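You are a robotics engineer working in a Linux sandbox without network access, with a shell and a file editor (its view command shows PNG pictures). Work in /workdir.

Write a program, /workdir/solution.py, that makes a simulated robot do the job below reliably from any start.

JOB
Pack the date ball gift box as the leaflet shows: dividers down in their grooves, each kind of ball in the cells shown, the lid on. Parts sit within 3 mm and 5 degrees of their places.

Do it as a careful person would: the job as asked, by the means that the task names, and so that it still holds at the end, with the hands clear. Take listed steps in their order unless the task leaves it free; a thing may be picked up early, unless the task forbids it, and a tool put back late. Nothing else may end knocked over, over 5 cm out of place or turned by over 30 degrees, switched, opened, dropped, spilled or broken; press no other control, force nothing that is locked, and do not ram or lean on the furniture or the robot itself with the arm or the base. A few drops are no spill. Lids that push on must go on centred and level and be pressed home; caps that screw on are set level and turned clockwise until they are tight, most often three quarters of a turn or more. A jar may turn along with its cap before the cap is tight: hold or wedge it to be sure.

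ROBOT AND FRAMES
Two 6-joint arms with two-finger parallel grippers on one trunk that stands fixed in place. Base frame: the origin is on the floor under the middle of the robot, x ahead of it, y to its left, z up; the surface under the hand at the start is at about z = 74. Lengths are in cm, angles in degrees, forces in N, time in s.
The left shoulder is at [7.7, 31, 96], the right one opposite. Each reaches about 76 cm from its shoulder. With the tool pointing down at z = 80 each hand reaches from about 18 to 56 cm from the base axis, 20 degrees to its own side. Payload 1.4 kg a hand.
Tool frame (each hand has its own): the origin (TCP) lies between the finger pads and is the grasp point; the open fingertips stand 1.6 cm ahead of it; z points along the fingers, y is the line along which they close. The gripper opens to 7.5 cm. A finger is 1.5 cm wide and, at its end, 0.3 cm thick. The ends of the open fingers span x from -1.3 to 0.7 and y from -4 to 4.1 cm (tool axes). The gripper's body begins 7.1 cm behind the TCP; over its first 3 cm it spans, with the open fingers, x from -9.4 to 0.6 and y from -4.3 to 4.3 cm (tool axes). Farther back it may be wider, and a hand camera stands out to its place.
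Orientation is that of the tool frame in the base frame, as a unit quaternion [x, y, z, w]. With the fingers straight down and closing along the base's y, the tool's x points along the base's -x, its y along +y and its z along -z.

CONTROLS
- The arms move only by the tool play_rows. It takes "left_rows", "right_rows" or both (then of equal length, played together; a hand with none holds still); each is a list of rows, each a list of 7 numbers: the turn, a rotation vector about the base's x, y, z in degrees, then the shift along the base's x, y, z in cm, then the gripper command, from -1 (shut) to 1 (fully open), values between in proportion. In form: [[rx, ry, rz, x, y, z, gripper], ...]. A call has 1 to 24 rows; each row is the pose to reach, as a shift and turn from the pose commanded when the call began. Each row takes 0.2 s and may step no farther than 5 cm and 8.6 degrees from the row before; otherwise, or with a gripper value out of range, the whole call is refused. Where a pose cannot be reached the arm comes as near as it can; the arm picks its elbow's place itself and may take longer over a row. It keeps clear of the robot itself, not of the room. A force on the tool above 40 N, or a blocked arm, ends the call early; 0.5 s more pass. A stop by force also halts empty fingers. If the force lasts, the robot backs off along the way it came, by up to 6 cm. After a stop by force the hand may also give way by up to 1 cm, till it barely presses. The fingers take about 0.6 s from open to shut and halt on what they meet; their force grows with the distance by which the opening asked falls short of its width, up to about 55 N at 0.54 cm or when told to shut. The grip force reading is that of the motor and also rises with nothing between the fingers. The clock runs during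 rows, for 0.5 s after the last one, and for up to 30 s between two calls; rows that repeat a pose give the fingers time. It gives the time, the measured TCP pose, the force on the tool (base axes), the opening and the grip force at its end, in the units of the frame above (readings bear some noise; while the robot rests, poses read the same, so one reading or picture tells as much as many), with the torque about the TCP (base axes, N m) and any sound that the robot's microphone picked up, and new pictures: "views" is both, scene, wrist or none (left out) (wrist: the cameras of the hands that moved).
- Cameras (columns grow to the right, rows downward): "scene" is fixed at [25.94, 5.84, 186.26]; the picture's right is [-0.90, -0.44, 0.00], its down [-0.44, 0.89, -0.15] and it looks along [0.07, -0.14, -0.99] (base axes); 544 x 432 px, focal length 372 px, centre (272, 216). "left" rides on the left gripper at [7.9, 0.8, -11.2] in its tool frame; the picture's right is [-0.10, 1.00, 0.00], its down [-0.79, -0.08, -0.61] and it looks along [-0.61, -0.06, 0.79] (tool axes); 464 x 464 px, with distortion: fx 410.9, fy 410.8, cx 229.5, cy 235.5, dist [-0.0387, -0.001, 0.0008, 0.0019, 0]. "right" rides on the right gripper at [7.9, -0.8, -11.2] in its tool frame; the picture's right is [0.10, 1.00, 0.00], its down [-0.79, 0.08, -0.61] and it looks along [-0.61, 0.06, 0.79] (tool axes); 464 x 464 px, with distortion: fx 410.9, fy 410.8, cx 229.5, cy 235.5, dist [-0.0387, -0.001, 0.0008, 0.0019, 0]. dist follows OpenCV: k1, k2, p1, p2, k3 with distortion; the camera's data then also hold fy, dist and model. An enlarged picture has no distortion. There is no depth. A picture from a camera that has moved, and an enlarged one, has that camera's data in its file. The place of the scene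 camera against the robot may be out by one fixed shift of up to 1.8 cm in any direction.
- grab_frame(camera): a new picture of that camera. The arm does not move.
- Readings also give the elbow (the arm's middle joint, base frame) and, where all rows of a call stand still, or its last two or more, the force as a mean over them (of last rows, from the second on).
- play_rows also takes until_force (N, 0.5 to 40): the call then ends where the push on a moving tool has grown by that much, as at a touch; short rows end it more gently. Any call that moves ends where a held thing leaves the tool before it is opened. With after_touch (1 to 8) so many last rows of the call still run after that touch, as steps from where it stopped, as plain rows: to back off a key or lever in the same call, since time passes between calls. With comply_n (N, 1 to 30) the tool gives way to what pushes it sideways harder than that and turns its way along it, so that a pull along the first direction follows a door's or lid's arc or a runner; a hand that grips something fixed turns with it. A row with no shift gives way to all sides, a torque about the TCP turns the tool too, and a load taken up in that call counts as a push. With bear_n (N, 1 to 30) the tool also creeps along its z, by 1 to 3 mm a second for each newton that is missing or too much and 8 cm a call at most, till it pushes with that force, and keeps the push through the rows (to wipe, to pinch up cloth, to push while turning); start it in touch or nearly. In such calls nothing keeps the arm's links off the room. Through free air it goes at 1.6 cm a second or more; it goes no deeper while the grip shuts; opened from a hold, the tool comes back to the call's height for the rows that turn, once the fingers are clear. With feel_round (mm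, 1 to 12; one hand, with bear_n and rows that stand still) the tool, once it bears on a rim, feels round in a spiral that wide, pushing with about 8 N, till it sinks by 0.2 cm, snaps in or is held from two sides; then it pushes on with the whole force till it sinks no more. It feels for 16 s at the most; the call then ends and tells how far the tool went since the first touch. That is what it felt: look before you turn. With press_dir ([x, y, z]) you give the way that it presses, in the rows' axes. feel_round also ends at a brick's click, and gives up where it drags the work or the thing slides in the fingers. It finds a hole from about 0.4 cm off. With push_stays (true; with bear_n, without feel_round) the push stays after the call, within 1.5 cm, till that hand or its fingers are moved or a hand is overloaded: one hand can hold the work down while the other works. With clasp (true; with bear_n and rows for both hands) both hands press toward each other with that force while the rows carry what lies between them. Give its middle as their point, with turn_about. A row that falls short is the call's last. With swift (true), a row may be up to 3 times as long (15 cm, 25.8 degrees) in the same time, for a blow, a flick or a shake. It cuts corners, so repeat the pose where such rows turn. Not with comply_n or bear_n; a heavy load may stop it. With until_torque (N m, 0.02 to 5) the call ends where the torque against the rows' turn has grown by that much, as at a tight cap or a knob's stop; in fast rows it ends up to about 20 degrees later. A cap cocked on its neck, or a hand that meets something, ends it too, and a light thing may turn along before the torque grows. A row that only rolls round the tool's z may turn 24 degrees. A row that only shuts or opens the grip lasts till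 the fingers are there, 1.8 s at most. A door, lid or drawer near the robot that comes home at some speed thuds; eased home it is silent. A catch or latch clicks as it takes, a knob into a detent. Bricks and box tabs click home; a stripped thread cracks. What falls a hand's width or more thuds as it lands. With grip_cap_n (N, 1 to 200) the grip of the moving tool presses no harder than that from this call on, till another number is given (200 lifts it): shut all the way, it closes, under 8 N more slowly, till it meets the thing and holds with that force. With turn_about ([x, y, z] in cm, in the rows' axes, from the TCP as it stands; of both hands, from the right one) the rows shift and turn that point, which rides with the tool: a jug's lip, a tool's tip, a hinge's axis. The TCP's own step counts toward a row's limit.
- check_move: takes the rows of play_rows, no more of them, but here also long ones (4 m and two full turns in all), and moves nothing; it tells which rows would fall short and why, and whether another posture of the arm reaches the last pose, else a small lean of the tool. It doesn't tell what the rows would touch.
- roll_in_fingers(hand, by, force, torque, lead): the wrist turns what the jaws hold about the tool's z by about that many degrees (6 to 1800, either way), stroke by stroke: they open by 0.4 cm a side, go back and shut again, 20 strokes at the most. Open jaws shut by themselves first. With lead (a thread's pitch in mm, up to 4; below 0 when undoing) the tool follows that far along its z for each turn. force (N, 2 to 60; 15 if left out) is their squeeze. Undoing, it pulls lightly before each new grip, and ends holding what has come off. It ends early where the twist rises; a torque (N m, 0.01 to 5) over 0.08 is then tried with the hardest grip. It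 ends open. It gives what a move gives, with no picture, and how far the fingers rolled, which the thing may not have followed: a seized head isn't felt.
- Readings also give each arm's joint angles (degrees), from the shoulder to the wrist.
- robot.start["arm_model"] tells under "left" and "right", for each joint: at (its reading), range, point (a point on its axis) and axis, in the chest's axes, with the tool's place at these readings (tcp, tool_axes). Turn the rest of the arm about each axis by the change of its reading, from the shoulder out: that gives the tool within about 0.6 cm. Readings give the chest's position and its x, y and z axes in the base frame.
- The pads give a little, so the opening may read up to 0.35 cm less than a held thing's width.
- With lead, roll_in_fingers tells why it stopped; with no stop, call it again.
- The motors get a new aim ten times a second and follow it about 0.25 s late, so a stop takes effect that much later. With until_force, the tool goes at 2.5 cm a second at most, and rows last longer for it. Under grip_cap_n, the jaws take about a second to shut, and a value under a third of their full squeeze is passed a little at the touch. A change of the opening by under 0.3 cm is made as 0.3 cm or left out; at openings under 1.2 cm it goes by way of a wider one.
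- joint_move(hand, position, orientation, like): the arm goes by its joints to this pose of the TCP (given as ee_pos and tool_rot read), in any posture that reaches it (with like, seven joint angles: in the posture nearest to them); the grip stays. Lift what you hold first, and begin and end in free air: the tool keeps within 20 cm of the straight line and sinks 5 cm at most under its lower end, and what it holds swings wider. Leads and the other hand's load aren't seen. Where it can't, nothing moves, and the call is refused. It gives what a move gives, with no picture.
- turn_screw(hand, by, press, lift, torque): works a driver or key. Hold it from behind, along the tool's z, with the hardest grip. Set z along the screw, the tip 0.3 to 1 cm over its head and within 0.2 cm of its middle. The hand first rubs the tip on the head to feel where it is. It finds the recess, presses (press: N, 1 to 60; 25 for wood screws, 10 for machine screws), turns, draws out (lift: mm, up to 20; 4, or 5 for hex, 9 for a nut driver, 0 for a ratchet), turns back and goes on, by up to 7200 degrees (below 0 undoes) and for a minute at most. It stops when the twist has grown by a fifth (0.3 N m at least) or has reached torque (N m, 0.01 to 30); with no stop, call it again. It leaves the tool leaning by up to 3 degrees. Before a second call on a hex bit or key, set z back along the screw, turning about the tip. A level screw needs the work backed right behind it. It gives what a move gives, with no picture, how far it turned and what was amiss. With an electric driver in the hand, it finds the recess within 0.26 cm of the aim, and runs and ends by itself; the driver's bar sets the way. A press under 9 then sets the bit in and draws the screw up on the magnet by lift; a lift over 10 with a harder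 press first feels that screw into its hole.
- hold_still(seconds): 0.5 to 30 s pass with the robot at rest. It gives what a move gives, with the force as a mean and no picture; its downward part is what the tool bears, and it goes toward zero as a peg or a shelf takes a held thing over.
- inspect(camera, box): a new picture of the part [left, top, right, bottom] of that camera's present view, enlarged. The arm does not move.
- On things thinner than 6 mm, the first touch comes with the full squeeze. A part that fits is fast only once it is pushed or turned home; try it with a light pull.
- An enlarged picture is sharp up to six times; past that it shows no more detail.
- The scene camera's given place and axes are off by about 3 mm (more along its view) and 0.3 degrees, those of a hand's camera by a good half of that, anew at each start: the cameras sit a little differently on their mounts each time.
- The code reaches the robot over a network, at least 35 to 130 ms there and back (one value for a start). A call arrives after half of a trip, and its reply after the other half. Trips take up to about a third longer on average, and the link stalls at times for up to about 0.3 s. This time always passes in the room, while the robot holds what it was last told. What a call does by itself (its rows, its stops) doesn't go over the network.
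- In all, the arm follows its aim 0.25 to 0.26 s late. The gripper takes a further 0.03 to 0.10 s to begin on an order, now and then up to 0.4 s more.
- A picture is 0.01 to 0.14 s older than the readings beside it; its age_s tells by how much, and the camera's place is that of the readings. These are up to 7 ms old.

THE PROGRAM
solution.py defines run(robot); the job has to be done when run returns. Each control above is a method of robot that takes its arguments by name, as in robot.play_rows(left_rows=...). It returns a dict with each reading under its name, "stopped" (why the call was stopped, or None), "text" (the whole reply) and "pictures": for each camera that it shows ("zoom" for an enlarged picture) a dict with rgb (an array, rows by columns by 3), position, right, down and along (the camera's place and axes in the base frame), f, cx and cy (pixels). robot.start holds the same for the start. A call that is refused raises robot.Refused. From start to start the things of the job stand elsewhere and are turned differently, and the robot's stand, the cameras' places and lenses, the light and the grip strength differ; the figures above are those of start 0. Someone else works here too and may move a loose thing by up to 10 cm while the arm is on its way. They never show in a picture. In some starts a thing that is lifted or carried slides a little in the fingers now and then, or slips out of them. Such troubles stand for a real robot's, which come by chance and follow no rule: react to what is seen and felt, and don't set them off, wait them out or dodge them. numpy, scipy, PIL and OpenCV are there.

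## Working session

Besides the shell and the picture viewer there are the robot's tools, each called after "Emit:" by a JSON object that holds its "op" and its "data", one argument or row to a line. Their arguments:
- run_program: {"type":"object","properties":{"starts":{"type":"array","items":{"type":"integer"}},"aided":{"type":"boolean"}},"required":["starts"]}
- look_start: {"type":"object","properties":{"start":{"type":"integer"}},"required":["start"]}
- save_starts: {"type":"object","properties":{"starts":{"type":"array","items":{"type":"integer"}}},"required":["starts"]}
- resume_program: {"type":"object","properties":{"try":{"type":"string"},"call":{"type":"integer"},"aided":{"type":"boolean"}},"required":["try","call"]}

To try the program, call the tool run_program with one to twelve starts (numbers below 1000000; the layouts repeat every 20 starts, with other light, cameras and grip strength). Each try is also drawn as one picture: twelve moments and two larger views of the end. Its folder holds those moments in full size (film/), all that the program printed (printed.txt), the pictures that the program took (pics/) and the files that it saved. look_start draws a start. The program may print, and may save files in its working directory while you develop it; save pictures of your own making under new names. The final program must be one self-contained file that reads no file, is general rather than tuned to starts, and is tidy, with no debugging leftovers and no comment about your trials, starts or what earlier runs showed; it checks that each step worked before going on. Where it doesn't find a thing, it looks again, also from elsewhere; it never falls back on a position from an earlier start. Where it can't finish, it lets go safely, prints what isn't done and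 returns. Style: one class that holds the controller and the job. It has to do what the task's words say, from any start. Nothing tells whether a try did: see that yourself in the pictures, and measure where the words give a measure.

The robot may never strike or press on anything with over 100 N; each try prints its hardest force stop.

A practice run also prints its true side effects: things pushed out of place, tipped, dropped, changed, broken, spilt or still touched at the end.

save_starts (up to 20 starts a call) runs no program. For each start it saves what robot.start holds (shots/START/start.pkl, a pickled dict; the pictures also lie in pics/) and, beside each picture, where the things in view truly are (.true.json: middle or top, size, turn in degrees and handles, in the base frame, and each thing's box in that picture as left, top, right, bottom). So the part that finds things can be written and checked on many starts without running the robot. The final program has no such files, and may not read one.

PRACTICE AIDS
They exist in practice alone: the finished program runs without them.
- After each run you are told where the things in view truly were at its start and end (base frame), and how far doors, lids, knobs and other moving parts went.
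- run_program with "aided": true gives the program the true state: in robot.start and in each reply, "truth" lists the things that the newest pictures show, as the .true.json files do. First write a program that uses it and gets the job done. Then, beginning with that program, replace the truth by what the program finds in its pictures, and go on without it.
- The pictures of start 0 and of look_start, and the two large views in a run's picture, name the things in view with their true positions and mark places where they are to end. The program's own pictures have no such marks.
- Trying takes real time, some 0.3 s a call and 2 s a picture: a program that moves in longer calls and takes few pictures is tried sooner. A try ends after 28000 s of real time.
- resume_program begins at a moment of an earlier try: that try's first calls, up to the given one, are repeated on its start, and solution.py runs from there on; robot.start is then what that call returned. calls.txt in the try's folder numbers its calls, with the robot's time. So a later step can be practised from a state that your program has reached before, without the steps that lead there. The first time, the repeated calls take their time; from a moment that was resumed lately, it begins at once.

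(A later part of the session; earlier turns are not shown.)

```bash
cd /workdir && cat src/g_balls.py devtail.py
```

```text
    # ------------------------------------------------------------ balls

    def read_leaflet(self):
        """The leaflet stands behind the lid; its picture from above is low on the right."""
        for spot in ((14, -13, 9), (14, -4, 10), (14, -22, 10), (16, -13, 16), (14, 8, 10)):
            self.face(self.right, self.lid.local[:3, 3] + spot, "leaflet", 30, 38)
            self.key = read_key(self.snap(self.right))
            if self.key:
                return
        raise RuntimeError("the leaflet could not be read")

    def room_at(self, point):
        """How far a point on the table is from the box and from the lid."""
        return min((np.abs(apply(inv(part.local), point)[:2]) - (6, 15.2)).max() for part in (self.box, self.lid))

    def loose(self):
        return [ball for ball in self.balls if ball.parent is None]

    def survey(self):
        """Map the balls that lie about, looking to the left of the box and then all round till none is missing."""
        self.balls = [ball for ball in self.balls if ball.parent is not None]
        self.park(self.right)
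        self.find(self.left, self.box)
        for spot in ((-4, 33), (8, 33), (-10, 33), (0, 45), (0, 20), (-12, 12), (-12, -8), (8, 12)):
            self.face(self.left, np.r_[self.box.local[:2, 3] + spot, BALL_Z], "box", 60, 40)
            view = self.snap(self.left)
            for seen in spot_balls(view):
                centre = at_height(view, project(view, seen)[0], BALL_Z)[0]
                if self.room_at(centre) > 0 and all(norm(centre - b.local[:3, 3]) > 2.8 for b in self.loose()):
                    self.balls.append(body("ball", ball_shape(), frame(centre)))
                    self.balls[-1].kind = kind_of(view, seen)
            if len(self.balls) >= len(CELLS):
                return

    def grasp_on(self, arm, centre, tilt):
        """The grasp on a ball at the heading nearest to the arm's own that leaves room for the fingers and the hand."""
        others = [b.local[:3, 3] for b in self.loose() if norm(b.local[:3, 3] - centre) > 1]
        options = []
        for turn_by in range(-90, 91, 15):
            grasp = holding(centre, BALL_IN_HAND, bearing(centre - arm.base) + turn_by, tilt)
            fingers = apply(grasp, BALL_IN_HAND + [(0, 2.6, 0), (0, -2.6, 0)])
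            gaps = [norm(fingers - other).min() - BALL_RADIUS for other in others] + list(map(self.room_at, fingers))
            cramped = max(0, -min(body_gap(arm, read_pose(arm, raised(grasp, height))) for height in (0, 3)))
            options.append((abs(turn_by) - 100 * min(1, *gaps) + 40 * cramped, grasp))
        return min(options, key=lambda option: option[0])[1]

    def costs(self, arm, point, loose):
        """What each tilt costs an arm that holds a ball at this point, on the table or over the box."""
        grasps = [self.grasp_on(arm, point, tilt) if loose else holding(point, BALL_IN_HAND, bearing(point - arm.base), tilt)
                  for tilt in BALL_TILTS]
        return np.array([self.strain(arm, [grasp, raised(grasp, 3)], 85) for grasp in grasps]) + 0.4 * np.abs(BALL_TILTS)

    def take_ball(self, arm, ball, tilt):
        """Close in on a ball, looking at it anew at each stop, and lift it with a light grip."""
        mapped, sightings, arm.opening = ball.local[:3, 3].copy(), [], 4.8
        grasp = self.grasp_on(arm, mapped, tilt)
        for back in (8, 3.5, 0, 0, 0):
            goal = frame(ball.local[:3, 3] - mapped) @ grasp @ frame((0, 0, -back))
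            if not sightings:
                self.travel(arm, goal, "box", 85)
            elif len(sightings) < 3:
                self.move(arm, [goal])
            elif (np.abs(apply(inv(arm.hand.local), ball.local[:3, 3]) - BALL_IN_HAND) > 0.22).any():
                self.nudge(arm, goal, BALL_IN_HAND[None], False)
            else:
                break
            view = self.snap(arm)
            seen = spot_balls(view, ball.local[:3, 3], 1.5 if sightings else 4.5)
            seen = [centre for centre in seen if sightings or kind_of(view, centre) == ball.kind]
            if not seen:
                self.move(arm, [raised(arm.hand.local, 4)])
                return False
            sightings.append((view.pose[:3, 3], min(seen, key=lambda centre: norm(centre - ball.local[:3, 3]))))
            ball.local[:3, 3] = pinpoint(np.r_[sightings[-1][1][:2], BALL_Z], (9, 9, 0.5), sightings)
        self.grip(arm, 0, grip_cap_n=BALL_GRIP)
        if arm.hand.width < 2.8:
            self.grip(arm, 4.8)
            self.move(arm, [raised(arm.hand.local, 4)])
            return False
        self.vacated.append(np.r_[mapped[:2], ball.local[2, 3]])
        in_hand = apply(inv(arm.hand.local), ball.local[:3, 3]) * [1, 0, 1]
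        ball.parent, ball.local = arm.hand, inv(holding((0, 0, 0), in_hand, 0, tilt))
        self.move(arm, [raised(arm.hand.local, 4)])
        return True

    def let_go(self, arm, part, parent, slack=None):
        self.grip(arm, arm.hand.width + 0.8)
        attach(part, parent, slack)
        self.move(arm, [raised(arm.hand.local, 5)])

    def place_ball(self, arm, ball, tilt, cell):
        """Carry a ball over its cell and let it go with the fingertips just clear of the dividers."""
        side = 1 if arm is self.left else -1
        bearings = side * np.array([70, 55, 40])
        heading = bearing(apply(self.box.local, CELLS[cell]) - arm.base) - yaw_of(self.box.local)
        grasp = holding((0, 0, 0), BALL_IN_HAND, 0, tilt)
        entry = frame((*CELLS[cell, :2], RIM + 0.15 - apply(grasp, (0.55, 0, FINGER_TIP))[2]), heading)
        if arm is self.left:
            self.station(arm, entry @ grasp, entry[:3, 3], bearings)
        else:
            self.park(self.left)
        if not self.take_ball(arm, ball, tilt):
            return False
        for _ in range(3):
            if not self.bring(arm, ball, entry, entry[:3, 3], bearings):
                raise RuntimeError("a ball was lost on the way")
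            entry[2, 3] = RIM + 0.2 - apply(inv(ball.local), [(0.55, 0, FINGER_TIP), (-0.8, 0, FINGER_TIP)])[:, 2].min()
            if self.line_up(arm, ball, entry, np.array([0.1, 0.1, 1])):
                break
        else:
            raise RuntimeError("a ball could not be brought over its cell")
        self.sink(arm, self.landing(arm, ball, entry)[0])
        self.watch(arm, ball)  #DEV
        self.offset(ball, entry)  #DEV
        self.let_go(arm, ball, self.box)
        ball.local = frame(CELLS[cell])
        self.watch(arm, ball, True)
        print("rests", ball.share, ball.local[:3, 3] - CELLS[cell], *true_offset(self, ball, frame(CELLS[cell])))  #DEV
        return True

    def relay(self, kind):
        """The left hand lays a ball on a vacated spot that the right hand reaches."""
        arm = self.left
        spots = [p for p in self.vacated if all(norm(p - ball.local[:3, 3]) > 4.5 for ball in self.loose())]
        spot = min(spots, key=lambda p: self.costs(self.right, p, True).min())
        there, balls = self.costs(arm, spot, True), [ball for ball in self.loose() if ball.kind == kind]
        costs = np.array([there + self.costs(arm, ball.local[:3, 3], True) for ball in balls])
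        ball, tilt = balls[costs.min(1).argmin()], BALL_TILTS[costs.min(0).argmin()]
        self.park(self.right)
        if not self.take_ball(arm, ball, tilt):
            return self.survey()
        goal = self.grasp_on(arm, spot + 0.15 * UP, tilt) @ frame(BALL_IN_HAND - ball.local[:3, 3])
        self.travel(arm, raised(goal, 1.5), "box", goal[2, 3] + 5.5)
        self.move(arm, [goal], free=False)
        self.let_go(arm, ball, None)

    def fill_row(self, cells):
        while cells:
            options = []
            for arm in self.arms:
                there = {cell: self.costs(arm, apply(self.box.local, CELLS[cell] + UP), False) for cell in cells}
                for ball in self.loose():
                    if fitting := [cell for cell in cells if self.key[cell] == ball.kind]:
                        here = self.costs(arm, ball.local[:3, 3], True)
                        options += [(cost, arm, ball, tilt, cell) for cell in fitting
                                    for cost, tilt in zip(np.maximum(here, there[cell]), BALL_TILTS)]
            cost, arm, ball, tilt, cell = min(options, key=lambda o: o[0] + 0.3 * norm(o[2].local[:3, 3] - self.right.base))
            if cost > 45:
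                self.relay(self.key[cell])
            elif self.place_ball(arm, ball, tilt, cell):
                cells.remove(cell)
            else:
                self.survey()

    # ------------------------------------------------------------ the lid, and the whole job

    def close_lid(self):
        lid, place, entry = self.lid, frame((0, 0, FLOOR)), frame((0, 0, RIM))
        knob, options = np.array([0, 0, LID_HEIGHT + KNOB_HEIGHT - 0.55]), []
        for arm, tilt in product(self.arms, range(0, 36, 7)):
            grasp = holding(knob, KNOB_IN_HAND, bearing(self.box.local[:3, 3] - arm.base) - yaw_of(self.box.local), tilt)
            costs = [self.strain(arm, [raised(T @ grasp, h) for h in (0, 5)], bend)
                     for T, bend in ((lid.local, 55), (self.box.local @ entry, 95))]
            options.append((sum(costs) + 0.5 * tilt, arm, grasp))
        _, arm, grasp = min(options, key=lambda option: option[0])
        bearings, target = (1 if arm is self.left else -1) * np.array([45, 60, 30]), np.array([0, 0, RIM])
        self.park(self.other(arm))
        for _ in range(4):
            self.find(arm, lid, (0, 0, LID_HEIGHT))
            self.station(arm, entry @ grasp, target, bearings)
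            if self.pinch(arm, lid, grasp, 4.4, [lid]):
                break
        else:
            raise RuntimeError("the lid could not be taken")
        attach(lid, arm.hand, KNOB_SLACK)
        self.move(arm, [raised(arm.hand.local, 5)])
        for _ in range(4):
            if not self.bring(arm, lid, entry, target, bearings):
                raise RuntimeError("the lid was lost on the way")
            if self.enter(arm, lid, entry, (0.08, 0.07, 0.2), 0.6):
                break
        else:
            raise RuntimeError("the lid did not go over the rim")
        self.press(arm, lid, place)
        self.let_go(arm, lid, self.box, KNOB_SLACK)

    def prepare(self):
        self.park(self.left)
        self.find(self.right, self.box)
        self.lid.local[:2, 3] = self.box.local[:2, 3] + (16, 0)
        self.rack.local[:2, 3] = self.box.local[:2, 3] + (0, -22)
        self.find(self.right, self.lid, (0, 0, LID_HEIGHT))
        self.read_leaflet()
        self.park(self.right)
        self.find(self.left, self.box)

    def pack(self):
        self.prepare()
        for k in range(6):
            self.set_divider(k)
        self.survey()
        self.fill_row([0, 1, 2, 3, 4, 5])
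        self.fill_row([6, 7, 8, 9, 10, 11])
        self.close_lid()
        for arm in self.arms:
            self.park(arm)


def run(robot):
    Packer(robot).pack()


# ---- development harness
import pickle, time, copy, os
np.set_printoptions(precision=2, suppress=True, linewidth=170)
_N = [0]
_P = [None]
def draw(view, parts, k=1):
    im = cv2.resize(view.rgb.astype(np.uint8), None, fx=k, fy=k, interpolation=cv2.INTER_CUBIC)
    e = edges(aimed(view), parts)
    for p, h, t in zip(e.pixel, e.half, e.tone):
        a, b = ((p - 0.5 * h + .5) * k - .5) * 16, ((p + 0.5 * h + .5) * k - .5) * 16
        cv2.line(im, tuple(a.astype(int)), tuple(b.astype(int)), [(0, 255, 0), (0, 0, 255), (0, 255, 255)][t], 1, cv2.LINE_AA, 4)
    return im
_fit = fit
def fit(views, parts, reaches, *a, **k):
    n = _N[0] = _N[0] + 1
    keep = [v.rgb for v in views]
    for v in views: v.rgb = v.rgb.astype(np.uint8)
    pickle.dump((views, parts, reaches, a, k), open(f'fit{n:03d}.pkl', 'wb'))
    for v, r in zip(views, keep): v.rgb = r
    before = [v.eye.local for v in views]; t = time.process_time()
    out = _fit(views, parts, reaches, *a, **k)
    print(f' fit{n:03d} c{_P[0].robot.n} {time.process_time()-t:.1f}s', ' '.join(f'{p.name[:3]}:{p.found}/{p.share:.2f}' for p in parts[:1]+parts[1:][-1:]),
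          *[f'{v.eye.name[0]}={v.share:.2f}{gap(b, v.eye.local)}' for b, v in zip(before, views)])
    cv2.imwrite(f'fit{n:03d}.jpg', np.hstack([draw(v, parts) for v in views if v.rgb.shape[0] == 464])[..., ::-1])
    return out
class Spy:
    def __init__(s, robot): s.r, s.start, s.Refused, s.n, s.log = robot, robot.start, robot.Refused, 0, []
    def __getattr__(s, name):
        def call(**kw):
            r = getattr(s.r, name)(**kw); s.n += 1
            if r.get('stopped') or 'out of reach' in r['text']: print(' !!', s.n, name, r['stopped'], [l for l in r['text'].split('\n') if 'reach' in l or 'stop' in l])
            s.log.append((name, kw, {k: v for k, v in r.items() if k != 'pictures'}))
            if 'left_ee_pos' in r: s.last = r
            if r.get('truth'):
                s.truth = r['truth']; s.box = [b for b in s.truth if b['name'] == 'wooden gift box'] or s.__dict__.get('box')
            return r
        return call
_drive = Packer.drive
def drive(self, arm, path, free):
    q0 = arm.q; ok = _drive(self, arm, path, free)
    if VERBOSE: print(f'  {arm.name[0]} c{self.robot.n} dq{path[-1]-q0} err{arm.q-path[-1]} xyz{(arm.read-forward(arm,path[-1])[0])[:3,3]}', 'sd', round(arm.sag[1],2), round(arm.drag[1],2))
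    return ok
Packer.drive = drive
VERBOSE = True
_offset, _landing, _bear = Packer.offset, Packer.landing, Packer.bear
def true_offset(P, part, place):
    t = getattr(P.robot, '__dict__', {}).get('truth') or []
    box = P.robot.__dict__.get('box')
    if not box or part.kind is None: return []
    B = frame((*box[0]['centre'][:2], 74), wrap(box[0]['yaw'] + 90, 180)) @ place
    c = [apply(inv(B), b['centre']) for b in t if 'ball' in b['name']]
    return ['true', min(c, key=norm)] if c and min(map(norm, c)) < 3 else []
def offset(self, part, place):
    import sys
    o = _offset(self, part, place); who = sys._getframe(1).f_code.co_name
    if who != 'landing': print(who, o.ravel(), *true_offset(self, part, place))
    return o
def landing(self, *a):
    import sys
    r = _landing(self, *a)
    if sys._getframe(1).f_code.co_name == 'line_up': print('align', round(r[0], 2), r[1].ravel())
    return r
def bear(self, arm, goal, force, point):
    r = _bear(self, arm, goal, force, point); print('bear', force, np.array(self.robot.last[arm.name + '_ft_force']), gap(goal, arm.read)); return r
Packer.offset, Packer.landing, Packer.bear = offset, landing, bear
_take, _let, _survey = Packer.take_ball, Packer.let_go, Packer.survey
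def take_ball(self, arm, ball, tilt):
    print('take', arm.name, KINDS[ball.kind], ball.local[:3, 3], tilt); ok = _take(self, arm, ball, tilt)
    print('took', ok, 'width', arm.hand.width, 'force', self.robot.last[arm.name + '_finger_force'], 'in hand', ball.local[:3, 3]); return ok
def survey(self):
    _survey(self); print('surveyed', len(self.loose()), [(b.kind, *b.local[:2, 3].round().astype(int).tolist()) for b in self.loose()])
Packer.take_ball, Packer.survey = take_ball, survey
_pin = pinpoint
def pinpoint(guess, spread, sightings):
    c = _pin(guess, spread, sightings); print(' pin', c, 'seen', *[s - c for e, s in sightings[-2:]]); return c
def keep(P, tag, view):
    v = copy.deepcopy(view); v.rgb = v.rgb.astype(np.uint8)
    pickle.dump(v, open(f'view_{tag}_{P.robot.n:03d}.pkl', 'wb'))
def checkpoint(P):
    r, P.robot = P.robot, None
    pickle.dump((vars(P), _N[0]), open(f'state{r.n:03d}.pkl', 'wb')); P.robot = r
    print('== checkpoint', r.n)
def wrapped(name):
    f = getattr(Packer, name)
    def g(self, *a, **k):
        checkpoint(self); print('==', name, *[x for x in a if isinstance(x, (int, str, tuple, np.integer))])
        return f(self, *a, **k)
    setattr(Packer, name, g)
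for _n in CHECKS:
    if hasattr(Packer, _n): wrapped(_n)
def run(robot):
    import sys
    out, sys.stdout = sys.stdout, open('dev.txt', 'w', buffering=1)
    spy = Spy(robot)
    try:
        if RESUME:
            P = _P[0] = Packer.__new__(Packer); state, _N[0] = pickle.load(open(RESUME, 'rb')); vars(P).update(state); P.robot = spy
            spy.n = int(RESUME[-7:-4])
        else:
            P = _P[0] = Packer(spy)
        exec(SCRIPT) if SCRIPT else P.pack()
    except Exception as e:
        import traceback; traceback.print_exc(file=sys.stdout); print('FAILED', repr(e), file=out)
    finally:
        pickle.dump(spy.log, open('log.pkl', 'wb'))
        sys.stdout = out
        print('cpu', round(time.process_time()), 'calls', spy.n)
_spot = spot_balls
def spot_balls(view, near=None, span=0.0):
    r = _spot(view, near, span)
    if near is not None and not r:
        view.near = near.copy(), span; keep(_P[0], 'miss', view); print('missed', _P[0].robot.n)
    return r
```

```bash
cd /workdir && cat src/c_vision.py src/cc_balls.py src/d_setup.py
```

```text
# ---------------------------------------------------------------- pictures

def camera_frame(picture):
    T = np.eye(4)
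    T[:3, :3] = Rot.from_matrix(np.c_[picture["right"], picture["down"], picture["along"]]).as_matrix()
    T[:3, 3] = picture["position"]
    return T


def make_view(picture, eye, hands=(), clutter=()):
    """A picture, with the body that its camera rides on, and the hands and things that may block its sight."""
    view = Bag(rgb=np.asarray(picture["rgb"], np.float32), eye=eye, hands=hands, clutter=clutter,
               dist=picture.get("dist"), f=np.array([picture["f"], picture.get("fy", picture["f"])], float),
               centre=np.array([picture["cx"], picture["cy"]]) - 0.5)
    return aimed(view)


def aimed(view):
    """Bring the camera's pose and the mask of the grippers up to date."""
    view.pose = pose_of(view.eye) @ view.eye.mount
    view.blind = np.zeros(view.rgb.shape[:2], np.uint8)
    for hand in view.hands:
        for corners in gripper_hulls(hand.width, hand is view.eye):
            pixels, depth = project(view, apply(hand.local, corners))
            if depth.min() > 1:
                cv2.fillConvexPoly(view.blind, cv2.convexHull(pixels.astype(np.int32)), 255)
    return view


def project(view, points):
    """Pixels and depths of points given in the base frame."""
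    p = (np.asarray(points, float) - view.pose[:3, 3]) @ view.pose[:3, :3]
    xy = p[..., :2] / np.maximum(p[..., 2:], 0.01)
    if view.dist is not None:
        k1, k2, p1, p2 = view.dist[:4]
        x, y = np.clip(xy[..., 0], -1.5, 1.5), np.clip(xy[..., 1], -1.5, 1.5)
        r2 = x * x + y * y
        k = 1 + k1 * r2 + k2 * r2 * r2
        xy = np.stack([x * k + 2 * p1 * x * y + p2 * (r2 + 2 * x * x),
                       y * k + 2 * p2 * x * y + p1 * (r2 + 2 * y * y)], -1)
    return xy * view.f + view.centre, p[..., 2]


def rays(view, pixels):
    xy = (np.asarray(pixels, float).reshape(-1, 2) - view.centre) / view.f
    if view.dist is not None:
        xy = cv2.undistortPoints(xy[:, None], np.eye(3), np.asarray(view.dist, float))[:, 0]
    return unit(np.c_[xy, np.ones(len(xy))] @ view.pose[:3, :3].T)


def at_height(view, pixels, z):
    eye, sight = view.pose[:3, 3], rays(view, pixels)
    return eye + sight * ((z - eye[2]) / np.minimum(sight[:, 2], -1e-3))[:, None]


def inside(view, pixels, margin=0):
    h, w = view.rgb.shape[:2]
    return ((pixels >= margin) & (pixels <= np.array([w - 1, h - 1]) - margin)).all(-1)


def sample(image, pixels):
    flat = np.clip(pixels.reshape(-1, 2), -9, 9999).astype(np.float32)
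    grid = np.vstack([flat, np.zeros((1024 - len(flat) % 1024, 2), np.float32)]).reshape(-1, 1024, 2)
    out = cv2.remap(image, grid, None, cv2.INTER_LINEAR, borderMode=cv2.BORDER_REPLICATE)
    return out.reshape((-1,) + image.shape[2:])[:len(flat)].reshape(pixels.shape[:-1] + image.shape[2:])


def tones(rgb):
    """Redness, warmth and log brightness of colours."""
    r, g, b = rgb[..., 0] + 4, rgb[..., 1] + 4, rgb[..., 2] + 4
    return np.stack([(r - g) / (r + g), (r - b) / (r + b), np.log(r + g + b)], -1)


def is_red(t):
    return (t[..., 0] > 0.3) & (t[..., 1] < t[..., 0] + 0.18)


def is_wood(t):
    return (t[..., 1] > 0.14) & (t[..., 1] > t[..., 0] + 0.06)


def cast(origin, dirs, parts):
    """What rays meet first: the distance, the stuff, and the axis of the face."""
    dist, stuff, face = np.full(len(dirs), 1e3), np.full(len(dirs), PLAIN), np.full(len(dirs), 2)
    for part in parts:
        pose, b = pose_of(part), part.shape.blocks.astype(np.float32)
        o, d = apply(inv(pose), origin).astype(np.float32), (dirs @ pose[:3, :3]).astype(np.float32)
        d = 1 / np.where(np.abs(d) < 1e-7, 1e-7, d)
        t0, t1 = d * (b[:, :3].min(0) - o), d * (b[:, 3:6].max(0) - o)
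        some = np.flatnonzero(np.minimum(t0, t1).max(1) < np.maximum(t0, t1).min(1))
        t0, t1 = (d[some].T[:, :, None] * (corner - o).T[:, None] for corner in (b[:, :3], b[:, 3:6]))
        near = np.minimum(t0, t1)
        enter = near.max(0)
        enter = np.where((enter < np.maximum(t0, t1).min(0)) & (enter > 0), enter, 1e4)
        rows, first = np.arange(len(some)), enter.argmin(1)
        hit = enter[rows, first] < dist[some]
        rows, first, some = rows[hit], first[hit], some[hit]
        dist[some], stuff[some], face[some] = enter[rows, first], b[first, 6], near[:, rows, first].argmax(0)
    return dist, stuff, face


def subset(bag, keep):
    return Bag(**{name: value[keep] for name, value in vars(bag).items()})


def edges(view, parts):
    """The edges that a view should show, and the step of tone expected across each."""
    eye, found = view.pose[:3, 3], []
    solids = parts + [thing for thing in view.clutter if not any(thing is part for part in parts)]
    for i, part in enumerate(parts):
        s, pose = part.shape, pose_of(part)
        sight = unit(s.points - apply(inv(pose), eye))
        side = np.cross(sight, s.axes)
        facing = (sight * s.outward < 0).sum(1)
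        outline = unit(side) * np.sign((side * s.outward).sum(1))[:, None]
        rounded = s.points + s.bevel[:, None] * (np.where(facing[:, None] == 1, outline, unit(s.outward)) - s.outward)
        e = Bag(sharp=apply(pose, s.points), point=apply(pose, rounded), side=unit(side) @ pose[:3, :3].T,
                along=s.axes @ pose[:3, :3].T, span=s.span, own=s.stuff, part=np.full(len(side), i))
        found.append(subset(e, (facing > 0) & (norm(side) > 0.15)))
    e = Bag(**{name: np.concatenate([vars(f)[name] for f in found]) for name in vars(found[0])})
    e.pixel, e.depth = project(view, e.point)
    e = subset(e, inside(view, e.pixel, 4) & (e.depth > 3) & (sample(view.blind, e.pixel) == 0))
    e = subset(e, cast(eye, unit(e.sharp - eye), solids)[0] > norm(e.sharp - eye) - 0.06)
    e.scale, far = view.f[0] / e.depth, norm(e.sharp - eye)
    off = e.side * np.maximum(0.04, 1.2 / e.scale)[:, None]
    (d0, s0, f0), (d1, s1, f1) = (cast(eye, unit(e.sharp + s * off - eye), solids) for s in (-1, 1))
    seen = ((d0 < far + 0.6) & (s0 == e.own)) | ((d1 < far + 0.6) & (s1 == e.own))
    seen &= (np.minimum(d0, d1) > far - 0.6) & (s0 != BLANK) & (s1 != BLANK)
    recess = (f0 == f1) & (f0 != 2) & (s0 == WOOD) & (np.abs(d0 - d1) > 0.22)
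    e.tone = np.select([(s0 == RED) != (s1 == RED), s0 != s1, (f0 != f1) | recess], [0, 1, 2], -1)
    e.sign = np.select([e.tone == 0, e.tone == 1, recess], [2 * (s1 == RED) - 1, 2 * (s1 == WOOD) - 1, np.sign(d0 - d1)],
                       1 * (f1 == 2) - 1 * (f0 == 2))
    e.stuff = np.c_[s0, s1]
    e = subset(e, seen & (e.tone >= 0))
    tangent = (project(view, e.point + 0.05 * e.along)[0] - e.pixel) / 0.05
    e.normal = unit(tangent)[:, ::-1] * [1, -1]
    e.normal *= np.sign(((project(view, e.point + 0.05 * e.side)[0] - e.pixel) * e.normal).sum(1))[:, None]
    e.half = unit(tangent) * np.minimum(0.35 * e.span * norm(tangent), 9)[:, None]
    return e


def measure(view, e, reach):
    """Up to three offsets across each edge, within reach, where the picture has the expected step."""
    r = int(np.clip(reach * np.median(e.scale), 2, 60)) + 3
    across, rows = np.arange(-r, r + 1), np.arange(len(e.pixel))
    line = e.pixel[:, None] + across[None, :, None] * e.normal[:, None]
    colour = sample(view.rgb, line[:, :, None] + np.linspace(-1, 1, 7)[:, None] * e.half[:, None, None]).mean(2)
    slope = norm(colour[:, 2:] - colour[:, :-2])
    before, at, after = slope[:, 1:-3], slope[:, 2:-2], slope[:, 3:-1]
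    t = tones(colour)
    sides = t[:, 1:-5], t[:, 5:-1]
    step = (sides[1] - sides[0])[rows, :, e.tone]
    step = np.where(e.sign[:, None] == 0, np.abs(step), step * e.sign[:, None]) / STEP_NEEDED[e.tone, None]
    good = (at > before) & (at >= after) & (at > 5) & (step > 1) & inside(view, line[:, 3:-3], 3)
    good &= sample(view.blind, line[:, 3:-3]) == 0
    for side, other, stuff in zip(sides, sides[::-1], e.stuff.T[:, :, None]):
        good &= np.select([stuff == RED, stuff == WOOD, e.tone[:, None] == 1],
                          [is_red(side), is_wood(side), side[..., 1] < 0.55 * other[..., 1]], True)
    offset = across[3:-3] + 0.5 * (before - after) / np.minimum(before - 2 * at + after, -1e-6)
    merit = np.where(good, at * np.minimum(step, 2), 0)
    best = np.argsort(-merit, axis=1)[:, :3]
    merit, offset = merit[rows[:, None], best], offset[rows[:, None], best]
    return np.where(merit > 0.3 * merit[:, :1], offset, 1e3)


def fit(views, parts, reaches, rigid=False):
    """Move the parts and the cameras, each within its slack, till the models lie on the pictures' edges.

    With rigid, the parts that ride on the first stay as they are on it.
    Each part and view is told how many of its edge points were found, and what share of the expected ones.
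    """
    free = [view.eye for view in views] + (parts[:1] if rigid else parts)
    bodies = list({id(b): b for b in free if b.slack is not None}.values())
    start = [b.local.copy() for b in bodies]
    stiff = np.diag(1 / np.concatenate([b.slack for b in bodies]) ** 2)
    for item in parts + views:
        item.found, item.share = 0, 0.0
    for reach in reaches:
        rows = []
        for k, view in enumerate(views):
            e = edges(aimed(view), parts)
            e = subset(e, (e.tone < 2) | (reach < 0.4) | ((e.span < 0.65) & (reach < 1.2)))
            if not len(e.pixel):
                continue
            offsets = measure(view, e, reach)
            lateral = ((e.pixel - view.centre) / view.f * e.normal).sum(1)
            pull = np.c_[e.normal, -lateral] * e.scale[:, None] @ view.pose[:3, :3].T
            columns = []
            for b in bodies:
                T = pose_of(b)
                share = np.array([rides_on(p, b) for p in parts], float)[e.part] - rides_on(view.eye, b)
                twist = np.radians(1) * np.cross(e.point - T[:3, 3], pull)
                columns.append(share[:, None] * np.c_[twist @ T[:3, :3], pull @ T[:3, :3]])
            rows.append((np.hstack(columns), offsets, e.scale, e.part, np.full(len(offsets), k), e.tone))
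        if not rows:
            return
        J, offsets, scale, owner, source, tone = (np.concatenate(column) for column in zip(*rows))
        drift = np.concatenate([gap(np.eye(4), inv(T) @ b.local) for b, T in zip(bodies, start)])
        x = np.zeros(len(drift))
        for shrink in (1.5, 1.2, 1.0, 0.8, 0.65, 0.5, 0.4, 0.4):
            miss = offsets - (J @ x)[:, None]
            miss = miss[np.arange(len(miss)), np.abs(miss).argmin(1)]
            weight = np.clip(1 - (miss / np.maximum(reach * shrink * scale, 1.2)) ** 2, 0, 1) ** 2
            weight /= 0.5 ** 2 + (max(0.03, 0.3 * reach) * scale) ** 2
            x = np.linalg.solve(J.T @ (J * weight[:, None]) + stiff, J.T @ (weight * (miss + J @ x)) - stiff @ drift)
        for b, step in zip(bodies, x.reshape(-1, 6)):
            b.local = b.local @ moved(np.eye(4), step)
    counted = np.where(np.array([part.name == "box" for part in parts])[owner], tone > 0, tone < 2)
    for items, index in ((parts, owner), (views, source)):
        for i, item in enumerate(items):
            item.found = int((counted & (index == i) & (weight > 0)).sum())
            item.share = item.found / max((counted & (index == i)).sum(), 1)
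    for view in views:
        aimed(view)


def step_maps(view, spread):
    """For redness and warmth and twelve directions: whether the picture has such a step close by."""
    t = tones(cv2.GaussianBlur(view.rgb, (0, 0), 0.8))
    kernel = cv2.getStructuringElement(cv2.MORPH_ELLIPSE, (2 * spread + 1,) * 2)
    maps = []
    for k, kind in enumerate((is_red(t), is_wood(t))):
        dx, dy = (cv2.Sobel(np.ascontiguousarray(t[..., k]), cv2.CV_32F, *order) for order in ((1, 0), (0, 1)))
        strength = np.clip(np.hypot(dx, dy) / (3 * STEP_NEEDED[k]) - 0.4, 0, 1)
        strength *= cv2.dilate(kind.astype(np.uint8), np.ones((5, 5), np.uint8))
        angle = np.degrees(np.arctan2(dy, dx))
        for direction in range(0, 360, 30):
            near = cv2.dilate(strength * (np.abs(wrap(angle - direction)) < 27), kernel)
            maps.append(cv2.GaussianBlur(near, (0, 0), 0.5 * spread))
    return np.array(maps)


def seek(view, parts, span, swing, step):
    """Level poses of a group of parts, within span and swing of the first one's, that suit the outlines best."""
    pose = pose_of(parts[0])
    e = edges(aimed(view), parts)
    e = subset(e, e.tone < 2)
    if len(e.pixel) < 15:
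        return []
    e = subset(e, np.unique(np.linspace(0, len(e.pixel) - 1, 140).astype(int)))
    maps = step_maps(view, int(np.clip(0.5 * step * np.median(e.scale), 1, 12)))
    shifts = np.array(list(product(np.arange(-span, span + 1e-6, step), repeat=2)))
    shifts = np.c_[shifts, np.zeros(len(shifts))]
    results = []
    for yaw in np.linspace(-swing, swing, 2 * int(swing / (4 * step)) + 3):
        about = frame(pose[:3, 3], yaw) @ frame(-pose[:3, 3])
        points = apply(about, e.point)
        tangent = project(view, apply(about, e.point + 0.05 * e.along))[0] - project(view, points)[0]
        angle = bearing((e.normal * e.sign[:, None]).T) + bearing(tangent.T) - bearing(e.half.T)
        pixel = project(view, points + shifts[:, None])[0]
        within = inside(view, pixel)
        x, y = np.moveaxis(np.where(within[..., None], pixel + 0.5, 0).astype(int), -1, 0)
        score = (maps[12 * e.tone + np.round(angle / 30).astype(int) % 12, y, x] * within).mean(1)
        results += [(score[k], frame(shifts[k]) @ about @ pose) for k in np.argsort(-score)[:40]]
    best = []
    for score, T in sorted(results, key=lambda result: -result[0]):
        if len(best) < 3 and all(norm(T[:3, 3] - other[:3, 3]) > 1.5 for _, other in best):
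            best.append((score, T))
    return best


# ---------------------------------------------------------------- balls and the leaflet's key

def edge_field(view, faint):
    """The doubled direction of the change of colour at each pixel: of length near 1 where it is more than faint."""
    colour = cv2.GaussianBlur(np.log(view.rgb + 20), (0, 0), 0.9)
    dx, dy = (cv2.Sobel(colour, cv2.CV_32F, *order, scale=1 / 8) for order in ((1, 0), (0, 1)))
    xx, xy, yy = (dx * dx).sum(2), (dx * dy).sum(2), (dy * dy).sum(2)
    return np.dstack([xx - yy, 2 * xy]) / (xx + yy + faint * np.sqrt(xx + yy) + 1e-6)[..., None]


def rings(view, centres, radii, count):
    """Pixels along spokes round these centres, which spokes are in sight, and their directions."""
    sight = unit(centres - view.pose[:3, 3])
    u, angles = unit(np.cross(sight, view.pose[:3, 0])), np.linspace(0, 2 * np.pi, count, endpoint=False)[:, None]
    spokes = np.cos(angles) * u[..., None, :] + np.sin(angles) * np.cross(sight, u)[..., None, :]
    pixels = project(view, centres[..., None, None, :] + np.array(radii)[:, None] * spokes[..., None, :])[0]
    return pixels, (inside(view, pixels, 2) & (sample(view.blind, pixels) == 0)).all(-1), spokes


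def roundness(field, pixels):
    """How well the picture's edges run round the rings, from -1 to 1 for each of their pixels."""
    tangent = unit(np.roll(pixels, 1, -3) - np.roll(pixels, -1, -3))
    (x, y), (cos, sin) = np.moveaxis(tangent, -1, 0), np.moveaxis(sample(field, pixels), -1, 0)
    return (y * y - x * x) * cos - 2 * x * y * sin


def outline(view, centre):
    """Fit a circle to the ball near this centre. Its size in the picture tells how far off it is."""
    eye, offsets, field = view.pose[:3, 3], np.linspace(-0.5, 0.5, 51), edge_field(view, 0.05)
    grid = np.array(list(product(np.linspace(-1, 1, 11), np.linspace(-1, 1, 11), np.linspace(-0.4, 0.4, 5))))
    for reach in (0.3, 0.1, 0.04):
        pixels, clear, spokes = rings(view, centre, BALL_RADIUS + offsets, 72)
        if clear.mean() < 0.35:
            return None
        match, axes = np.maximum(roundness(field, pixels)[clear], 0) ** 2, spokes[[0, 18]]
        at = np.interp(reach * (grid[:, :2] @ axes @ spokes[clear].T + grid[:, 2:]), offsets, np.arange(51))
        best = reach * grid[np.interp(at + 51 * np.arange(len(match)), np.arange(match.size), match.ravel()).sum(1).argmax()]
        centre = eye + (centre + best[:2] @ axes - eye) * BALL_RADIUS / (BALL_RADIUS + best[2])
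    pixels, clear, _ = rings(view, centre, BALL_RADIUS + np.linspace(-0.1, 0.1, 5), 72)
    if (roundness(edge_field(view, 0.004), pixels)[clear].max(1) > 0.72).sum() < 0.7 * max(clear.sum(), 32):
        return None
    return centre


def trace(views, centre, reach):
    """The place, within reach of this centre, where a ball suits the edges of all views best; and how well in each."""
    grid = np.array(list(product(np.linspace(-1, 1, 11), repeat=3)))
    fields = [cv2.GaussianBlur(edge_field(view, 0.05), (0, 0), 0.03 * view.f[0] / norm(centre - view.pose[:3, 3]))
              for view in views]
    for share in (1, 0.3):
        centres = centre + share * grid * reach
        match = [roundness(field, rings(view, centres, [BALL_RADIUS], 60)[0]) for view, field in zip(views, fields)]
        match = (np.maximum(match, 0) ** 2).mean((2, 3))
        best = match.sum(0).argmax()
        centre = centres[best]
    return centre, match[:, best]


def kind_of(view, centre):
    """Which kind a ball is, by its hue against the grey around it."""
    colour = sample(view.rgb, rings(view, centre, BALL_RADIUS * np.linspace(0.1, 1.6, 16), 72)[0])
    around = tones(colour[:, -4:].reshape(-1, 3))
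    grey = np.median(around[around[:, 1] <= np.median(around[:, 1])], 0)
    redness, warmth, _ = tones(colour[:, :7].mean((0, 1))) - (grey if grey[1] < 0.1 else 0)
    return 0 if warmth < 0.12 else 1 if redness > 0.465 * warmth else 2 if redness > 0.18 * warmth else 3


def pinpoint(guess, spread, sightings):
    """A ball's centre from a guess and from (camera, centre) pairs. These tell the direction better than the range."""
    weight = np.diag(1 / np.array(spread) ** 2)
    moment = weight @ guess
    for eye, centre in sightings:
        along = np.outer(*[unit(centre - eye)] * 2)
        more = (np.eye(3) - along) / (0.005 * norm(centre - eye)) ** 2 + along / (0.025 * norm(centre - eye)) ** 2
        weight, moment = weight + more, moment + more @ centre
    return np.linalg.solve(weight, moment)


def spot_balls(view, near=None, span=0.0):
    """The centres of the balls that lie about in a view, all or those within a span of a point."""
    middle = at_height(view, view.centre * [1, 0.5], BALL_Z)[0] if near is None else near
    size = view.f[0] / norm(middle - view.pose[:3, 3])
    grid = np.arange(0, len(view.rgb), max(2.0, 0.2 * size))
    centres = at_height(view, np.array(list(product(grid, grid))), middle[2])
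    centres = centres[norm(centres - view.pose[:3, 3]) < 70]
    if near is not None:
        centres = centres[norm(centres - near) < span]
    pixels, clear, _ = rings(view, centres, [BALL_RADIUS], 24)
    match = roundness(cv2.GaussianBlur(edge_field(view, 0.01), (0, 0), 0.08 * size), pixels)[..., 0]
    score = (match * clear).sum(1) / np.maximum(clear.sum(1), 16)
    balls = []
    while len(score) and score.max() > (0.4 if near is None else 0.25):
        balls.append(outline(view, centres[score.argmax()]))
        score[norm(centres - centres[score.argmax()]) < 2.8] = 0
    return [centre for centre in balls if centre is not None]


def read_key(view):
    """The kind of ball that the leaflet's picture from above shows in each cell, or None."""
    ink = (tones(cv2.GaussianBlur(view.rgb, (0, 0), 1))[..., 1] > 0.24).astype(np.uint8)
    ink = cv2.morphologyEx(ink, cv2.MORPH_CLOSE, np.ones((3, 3), np.uint8))
    plan = np.float32([(5.8, 15), (-5.8, 15), (5.8, -15), (-5.8, -15)])
    disc = np.array([p for p in product(np.linspace(-1, 1, 7), repeat=2) if norm(np.array(p)) <= 1])
    least, key = 0.055, None
    for contour in cv2.findContours(ink, cv2.RETR_LIST, cv2.CHAIN_APPROX_SIMPLE)[0]:
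        corners = cv2.approxPolyDP(cv2.convexHull(contour), 0.03 * cv2.arcLength(contour, True), True)[:, 0]
        if len(corners) != 4 or cv2.contourArea(contour) < 1200 or not inside(view, corners, 3).all():
            continue
        sight = rays(view, corners)
        sides = np.argsort(-bearing(sight.T)).reshape(2, 2)
        order = [k for side in sides for k in side[np.argsort(-sight[side, 2])]]
        warp = cv2.getPerspectiveTransform(plan, np.float32(corners[order]))
        cells, paper = (tones(np.median(sample(view.rgb, cv2.perspectiveTransform(np.float32(points), warp)), 1))
                        for points in (CELLS[:, None, :2] + disc, [plan * (1.5, 0.8)]))
        for gain in np.linspace(0.8, 1.25, 10):
            unlike = norm((gain * (cells - paper)[:, None] - PRINTED_TONES) * (1.6, 1, 0.2))
            if unlike.min(1).max() < least:
                least, key = unlike.min(1).max(), unlike.argmin(1).tolist()
    return key

# ---------------------------------------------------------------- the robot

def sense(arm, reply):
    """Take in an arm's readings. The place of the tool is given more finely than the joint angles."""
    q = np.array(reply[arm.name + "_joint angles"])[JOINTS]
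    T, J, _ = forward(arm, q)
    arm.q = q + np.linalg.pinv(J[3:]) @ (reply[arm.name + "_ee_pos"] - T[:3, 3])
    arm.read = forward(arm, arm.q)[0]
    arm.hand.local, arm.hand.width = true_pose(arm, arm.read), reply[arm.name + "_grip_width"]


def make_arm(start, name):
    model, picture = start["arm_model"][name], start["pictures"][name]
    chest, tool = frame(start["chest position"]), frame(model["tcp"])
    chest[:3, :3] = np.array(start["chest axes"]).T
    tool[:3, :3] = Rot.from_matrix(np.array(model["tool_axes"]).T).as_matrix()
    axes, points, zero, limits = (np.array(model[key], float)[JOINTS] for key in ("axis", "point", "at", "range"))
    arm = Bag(name=name, chest=chest, tool=tool, axes=unit(axes), points=points, zero=zero, limits=limits,
              base=apply(chest, points[0]), hand=body(name, None, None, slack=HAND_SLACK), opening=FULL_OPENING,
              adrift=False, sag=np.zeros(6), drag=JOINT_DRAG, site="park", bias=np.zeros(6), biases={})
    sense(arm, start)
    arm.hand.mount = inv(arm.read) @ camera_frame(picture)
    arm.command, arm.lens = arm.read, make_view(picture, arm.hand)
    return arm
```

```bash
cd /workdir && python3 summ.py 26; cat summ.py lib.py tr.py ed.py
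```

```text
026_start11 15:D0(82 p2 2N) 97:D1(50 5N) 147:D2(103 p5 8N) 250:D3(38 5N) 288:D4(37 5N) 325:D5(93 p6 8N) 418:B1l7(38 0.05) 456:B0l0(28 !1 0.83/0.77) 484:B3l21(32 0.17) 516:B2l14(27 0.16) 543:B4l28(40 0.37/0.31) 583:B5l35(40 0.08/0.10) 623:B7l0(44 !1 0.05/0.12) 667:B6l0(27 0.21/0.20) 694:B9l14(26 0.11/0.09) 720:B8l14(26 0.84/0.85) 746:B10l21(32 0.09/0.15) 778:B11l28(30 0.22/0.23) 808:LID(362 p7 8N)
026_start3 15:D0(41 2N) 56:D1(39 8N) 95:D2(70 p2 5N) 165:D3(264 p12 8N) 429:D4(50 5N) 479:D5(55 8N) 534:B0l21(25 0.17/0.30) 559:B2l35(30 0.11) 589:B1l28(27 0.07) 616:B3l35(23 0.12) 639:B4l35(19 !4 miss) 658:B4l35(33 !1 0.17/0.13) 691:R1(16) 707:B5r35(38 0.08/0.13) 745:B6l14(24 0.21/0.30) 769:B7l21(24 0.10/0.10) 793:B8l28(28 0.75/0.69) 821:B9l35(28 0.11/0.17) 849:B10l35(21 !4 miss) 870:B10l35(21 !4 miss) 891:B10l35(21 !4 miss) 912:B10l35(22 !4 miss) 934:B10l35(22 !4 miss) 956:B10l35(21 !4 miss) 977:B10l35(46 !3 0.21/0.24) 1023:B11l35(38 0.16/0.19) 1061:LID(51 8N)
026_start6 14:D0(43 2N) 57:D1(34 2N) 91:D2(49 p2 2N) 140:D3(32 2N) 172:D4(33 2N) 205:D5(39 2N) 244:B0l7(28 0.06/0.07) 272:B2l14(23 0.00) 295:B3l21(24 0.67/0.78) 319:B1l14(31 0.05/0.04) 350:B4l21(31 0.16/0.09) 381:B5l28(27 0.16/0.10) 408:B6l0(29 !1 0.92/1.01) 437:B7l0(29 0.61/0.69) 466:B8l7(23 0.74/0.81) 489:B10l14(26 0.17/0.18) 515:B11l21(27 0.10) 542:B9l28(30 0.21/0.14) 572:LID(92)
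   RuntimeError: the lid did not go over the rim
026_start9 15:D0(52 2N) 67:D1(397 p12 8N) 464:D2(14 !4)
   RuntimeError: the rack was not found
"""python3 summ.py run[_start] ... : a few lines per try"""
import sys,re,glob,numpy as np
for a in sys.argv[1:]:
  r,*st=a.split('_')
  for d in sorted(glob.glob(f'/workdir/runs/{int(r):03d}_start{st[0] if st else "*"}')):
    try: t=open(d+'/dev.txt').read()
    except Exception: continue
    M=re.findall(r'== checkpoint (\d+)\n== (\S+) ?(.*)',t); Bd=re.split(r'== checkpoint \d+\n',t)[1:]
    end=max(map(int,re.findall(r' c(\d+) ',t) or [0])); out=[]
    for k,(m,body) in enumerate(zip(M,Bd)):
        L=body.split('\n'); c=lambda p: sum(l.startswith(p) for l in L)
        n=(int(M[k+1][0]) if k+1<len(M) else end)-int(m[0])
        b=[int(l.split()[1]) for l in L if l.startswith('bear')]
        s=f"{m[0]}:{ {'set_divider':'D','place_ball':'B','close_lid':'LID','relay':'R'}.get(m[1],m[1])}{m[2].split()[-1] if m[2] else ''}"
        arm=[l.split()[1][0] for l in L if l.startswith('take ')]
        if m[1]=='place_ball' and arm: s+=arm[0]+m[2].split()[0]
        s+=f'({n}'+(f' p{c("enter")}' if c('enter')>1 else '')+(f' {max(b)}N' if b else '')+(f' !{c(" !!")}' if c(' !!') else '')+(' miss' if c('took False') else '')
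        for l in L:
            if l.startswith('rests'):
                v=[np.array(x.split(),float) for x in re.findall(r'\[([^\]]*)\]',l)]; s+=' '+'/'.join(f'{np.hypot(*x[:2]):.2f}' for x in v)
        out.append(s+')')
    print(d.split('/')[-1],' '.join(out))
    if 'Traceback' in t: print('  ',t.strip().split('\n')[-1])
import sys,time,pickle,json,glob,copy
for f in sorted(glob.glob('/workdir/src/[a-d]*.py')): exec(open(f).read())
np.set_printoptions(precision=2,suppress=True,linewidth=170)
def draw(view, parts, k=1):
    im = cv2.resize(view.rgb.astype(np.uint8), None, fx=k, fy=k, interpolation=cv2.INTER_CUBIC)
    e = edges(aimed(view), parts)
    for p, h, t in zip(e.pixel, e.half, e.tone):
        a, b = ((p - 0.5 * h + .5) * k - .5) * 16, ((p + 0.5 * h + .5) * k - .5) * 16
        cv2.line(im, tuple(a.astype(int)), tuple(b.astype(int)), [(0, 255, 0), (0, 0, 255), (0, 255, 255)][t], 1, cv2.LINE_AA, 4)
    return im
def loadfit(run,n):
    views,parts,reaches,a,k=pickle.load(open(glob.glob(f'/workdir/runs/{run:03d}_*/fit{n:03d}.pkl')[0],'rb'))
    for v in views: v.rgb=v.rgb.astype(np.float32)
    return views,parts,reaches
def save(ims,cols=3,out='/workdir/v/m.png',scale=1):
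    h=max(i.shape[0] for i in ims);w=max(i.shape[1] for i in ims);rows=-(-len(ims)//cols)
    W=np.zeros((h*rows,w*cols,3),np.uint8)
    for k,i in enumerate(ims): W[h*(k//cols):h*(k//cols)+i.shape[0],w*(k%cols):w*(k%cols)+i.shape[1]]=np.clip(i,0,255) if i.ndim==3 else i[...,None]
    if scale!=1: W=cv2.resize(W,None,fx=scale,fy=scale,interpolation=cv2.INTER_AREA)
    cv2.imwrite(out,W[...,::-1])
def truth(st):
    things=[]
    for f in sorted(glob.glob(f'/workdir/shots/{st}/pics/*.true.json')):
        for t in json.load(open(f))['things']:
            if not any(t['name']==u['name'] and t['centre']==u['centre'] for u in things): things.append(t)
    return things
def true_frame(st,name,z=74):
    b=[t for t in truth(st) if t['name']==name]
    return frame((*b[0]['centre'][:2],z),wrap(b[0]['yaw']+90,180)) if b else None
def packer(st):
    for f in sorted(glob.glob('/workdir/src/[e-z]*.py'))[:0]: pass
    exec(''.join(open(f).read() for f in sorted(glob.glob('/workdir/src/[e-z]*.py'))),globals())
    P=Packer(Bag(start=pickle.load(open(f'/workdir/shots/{st}/start.pkl','rb'))))
    P.box.local=true_frame(st,'wooden gift box')
    return P
"""python3 tr.py rundir : changes of the true state"""
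import sys,pickle,numpy as np
log=pickle.load(open(sys.argv[1]+'/log.pkl','rb')); last={}
for n,(name,kw,r) in enumerate(log):
    for t in r.get('truth') or []:
        if t['name'] in ('wooden gift box','window lid','divider rest','steel tray','tray','leaflet','lid board') :
            c=np.array([*t['centre'],t['yaw']/4]); k=t['name']
            if k in last and np.abs(c-last[k]).max()>0.25: print(n+1,name,k,last[k],'->',c)
            if k not in last or np.abs(c-last[k]).max()>0.25: last[k]=c
def sub(p,old,new):
    s=open(p).read(); assert s.count(old)==1,(p,old,s.count(old)); open(p,'w').write(s.replace(old,new))
def cut(p,a,b,new):
    s=open(p).read(); i=s.index(a); j=s.index(b,i) if b else len(s); open(p,'w').write(s[:i]+new+s[j:])
A,B,C,CC,D,E_,F,G=['/workdir/src/'+n for n in ('a_geometry.py','b_models.py','c_vision.py','cc_balls.py','d_setup.py','e_arms.py','f_job.py','g_balls.py')]
T='/workdir/devtail.py'
```

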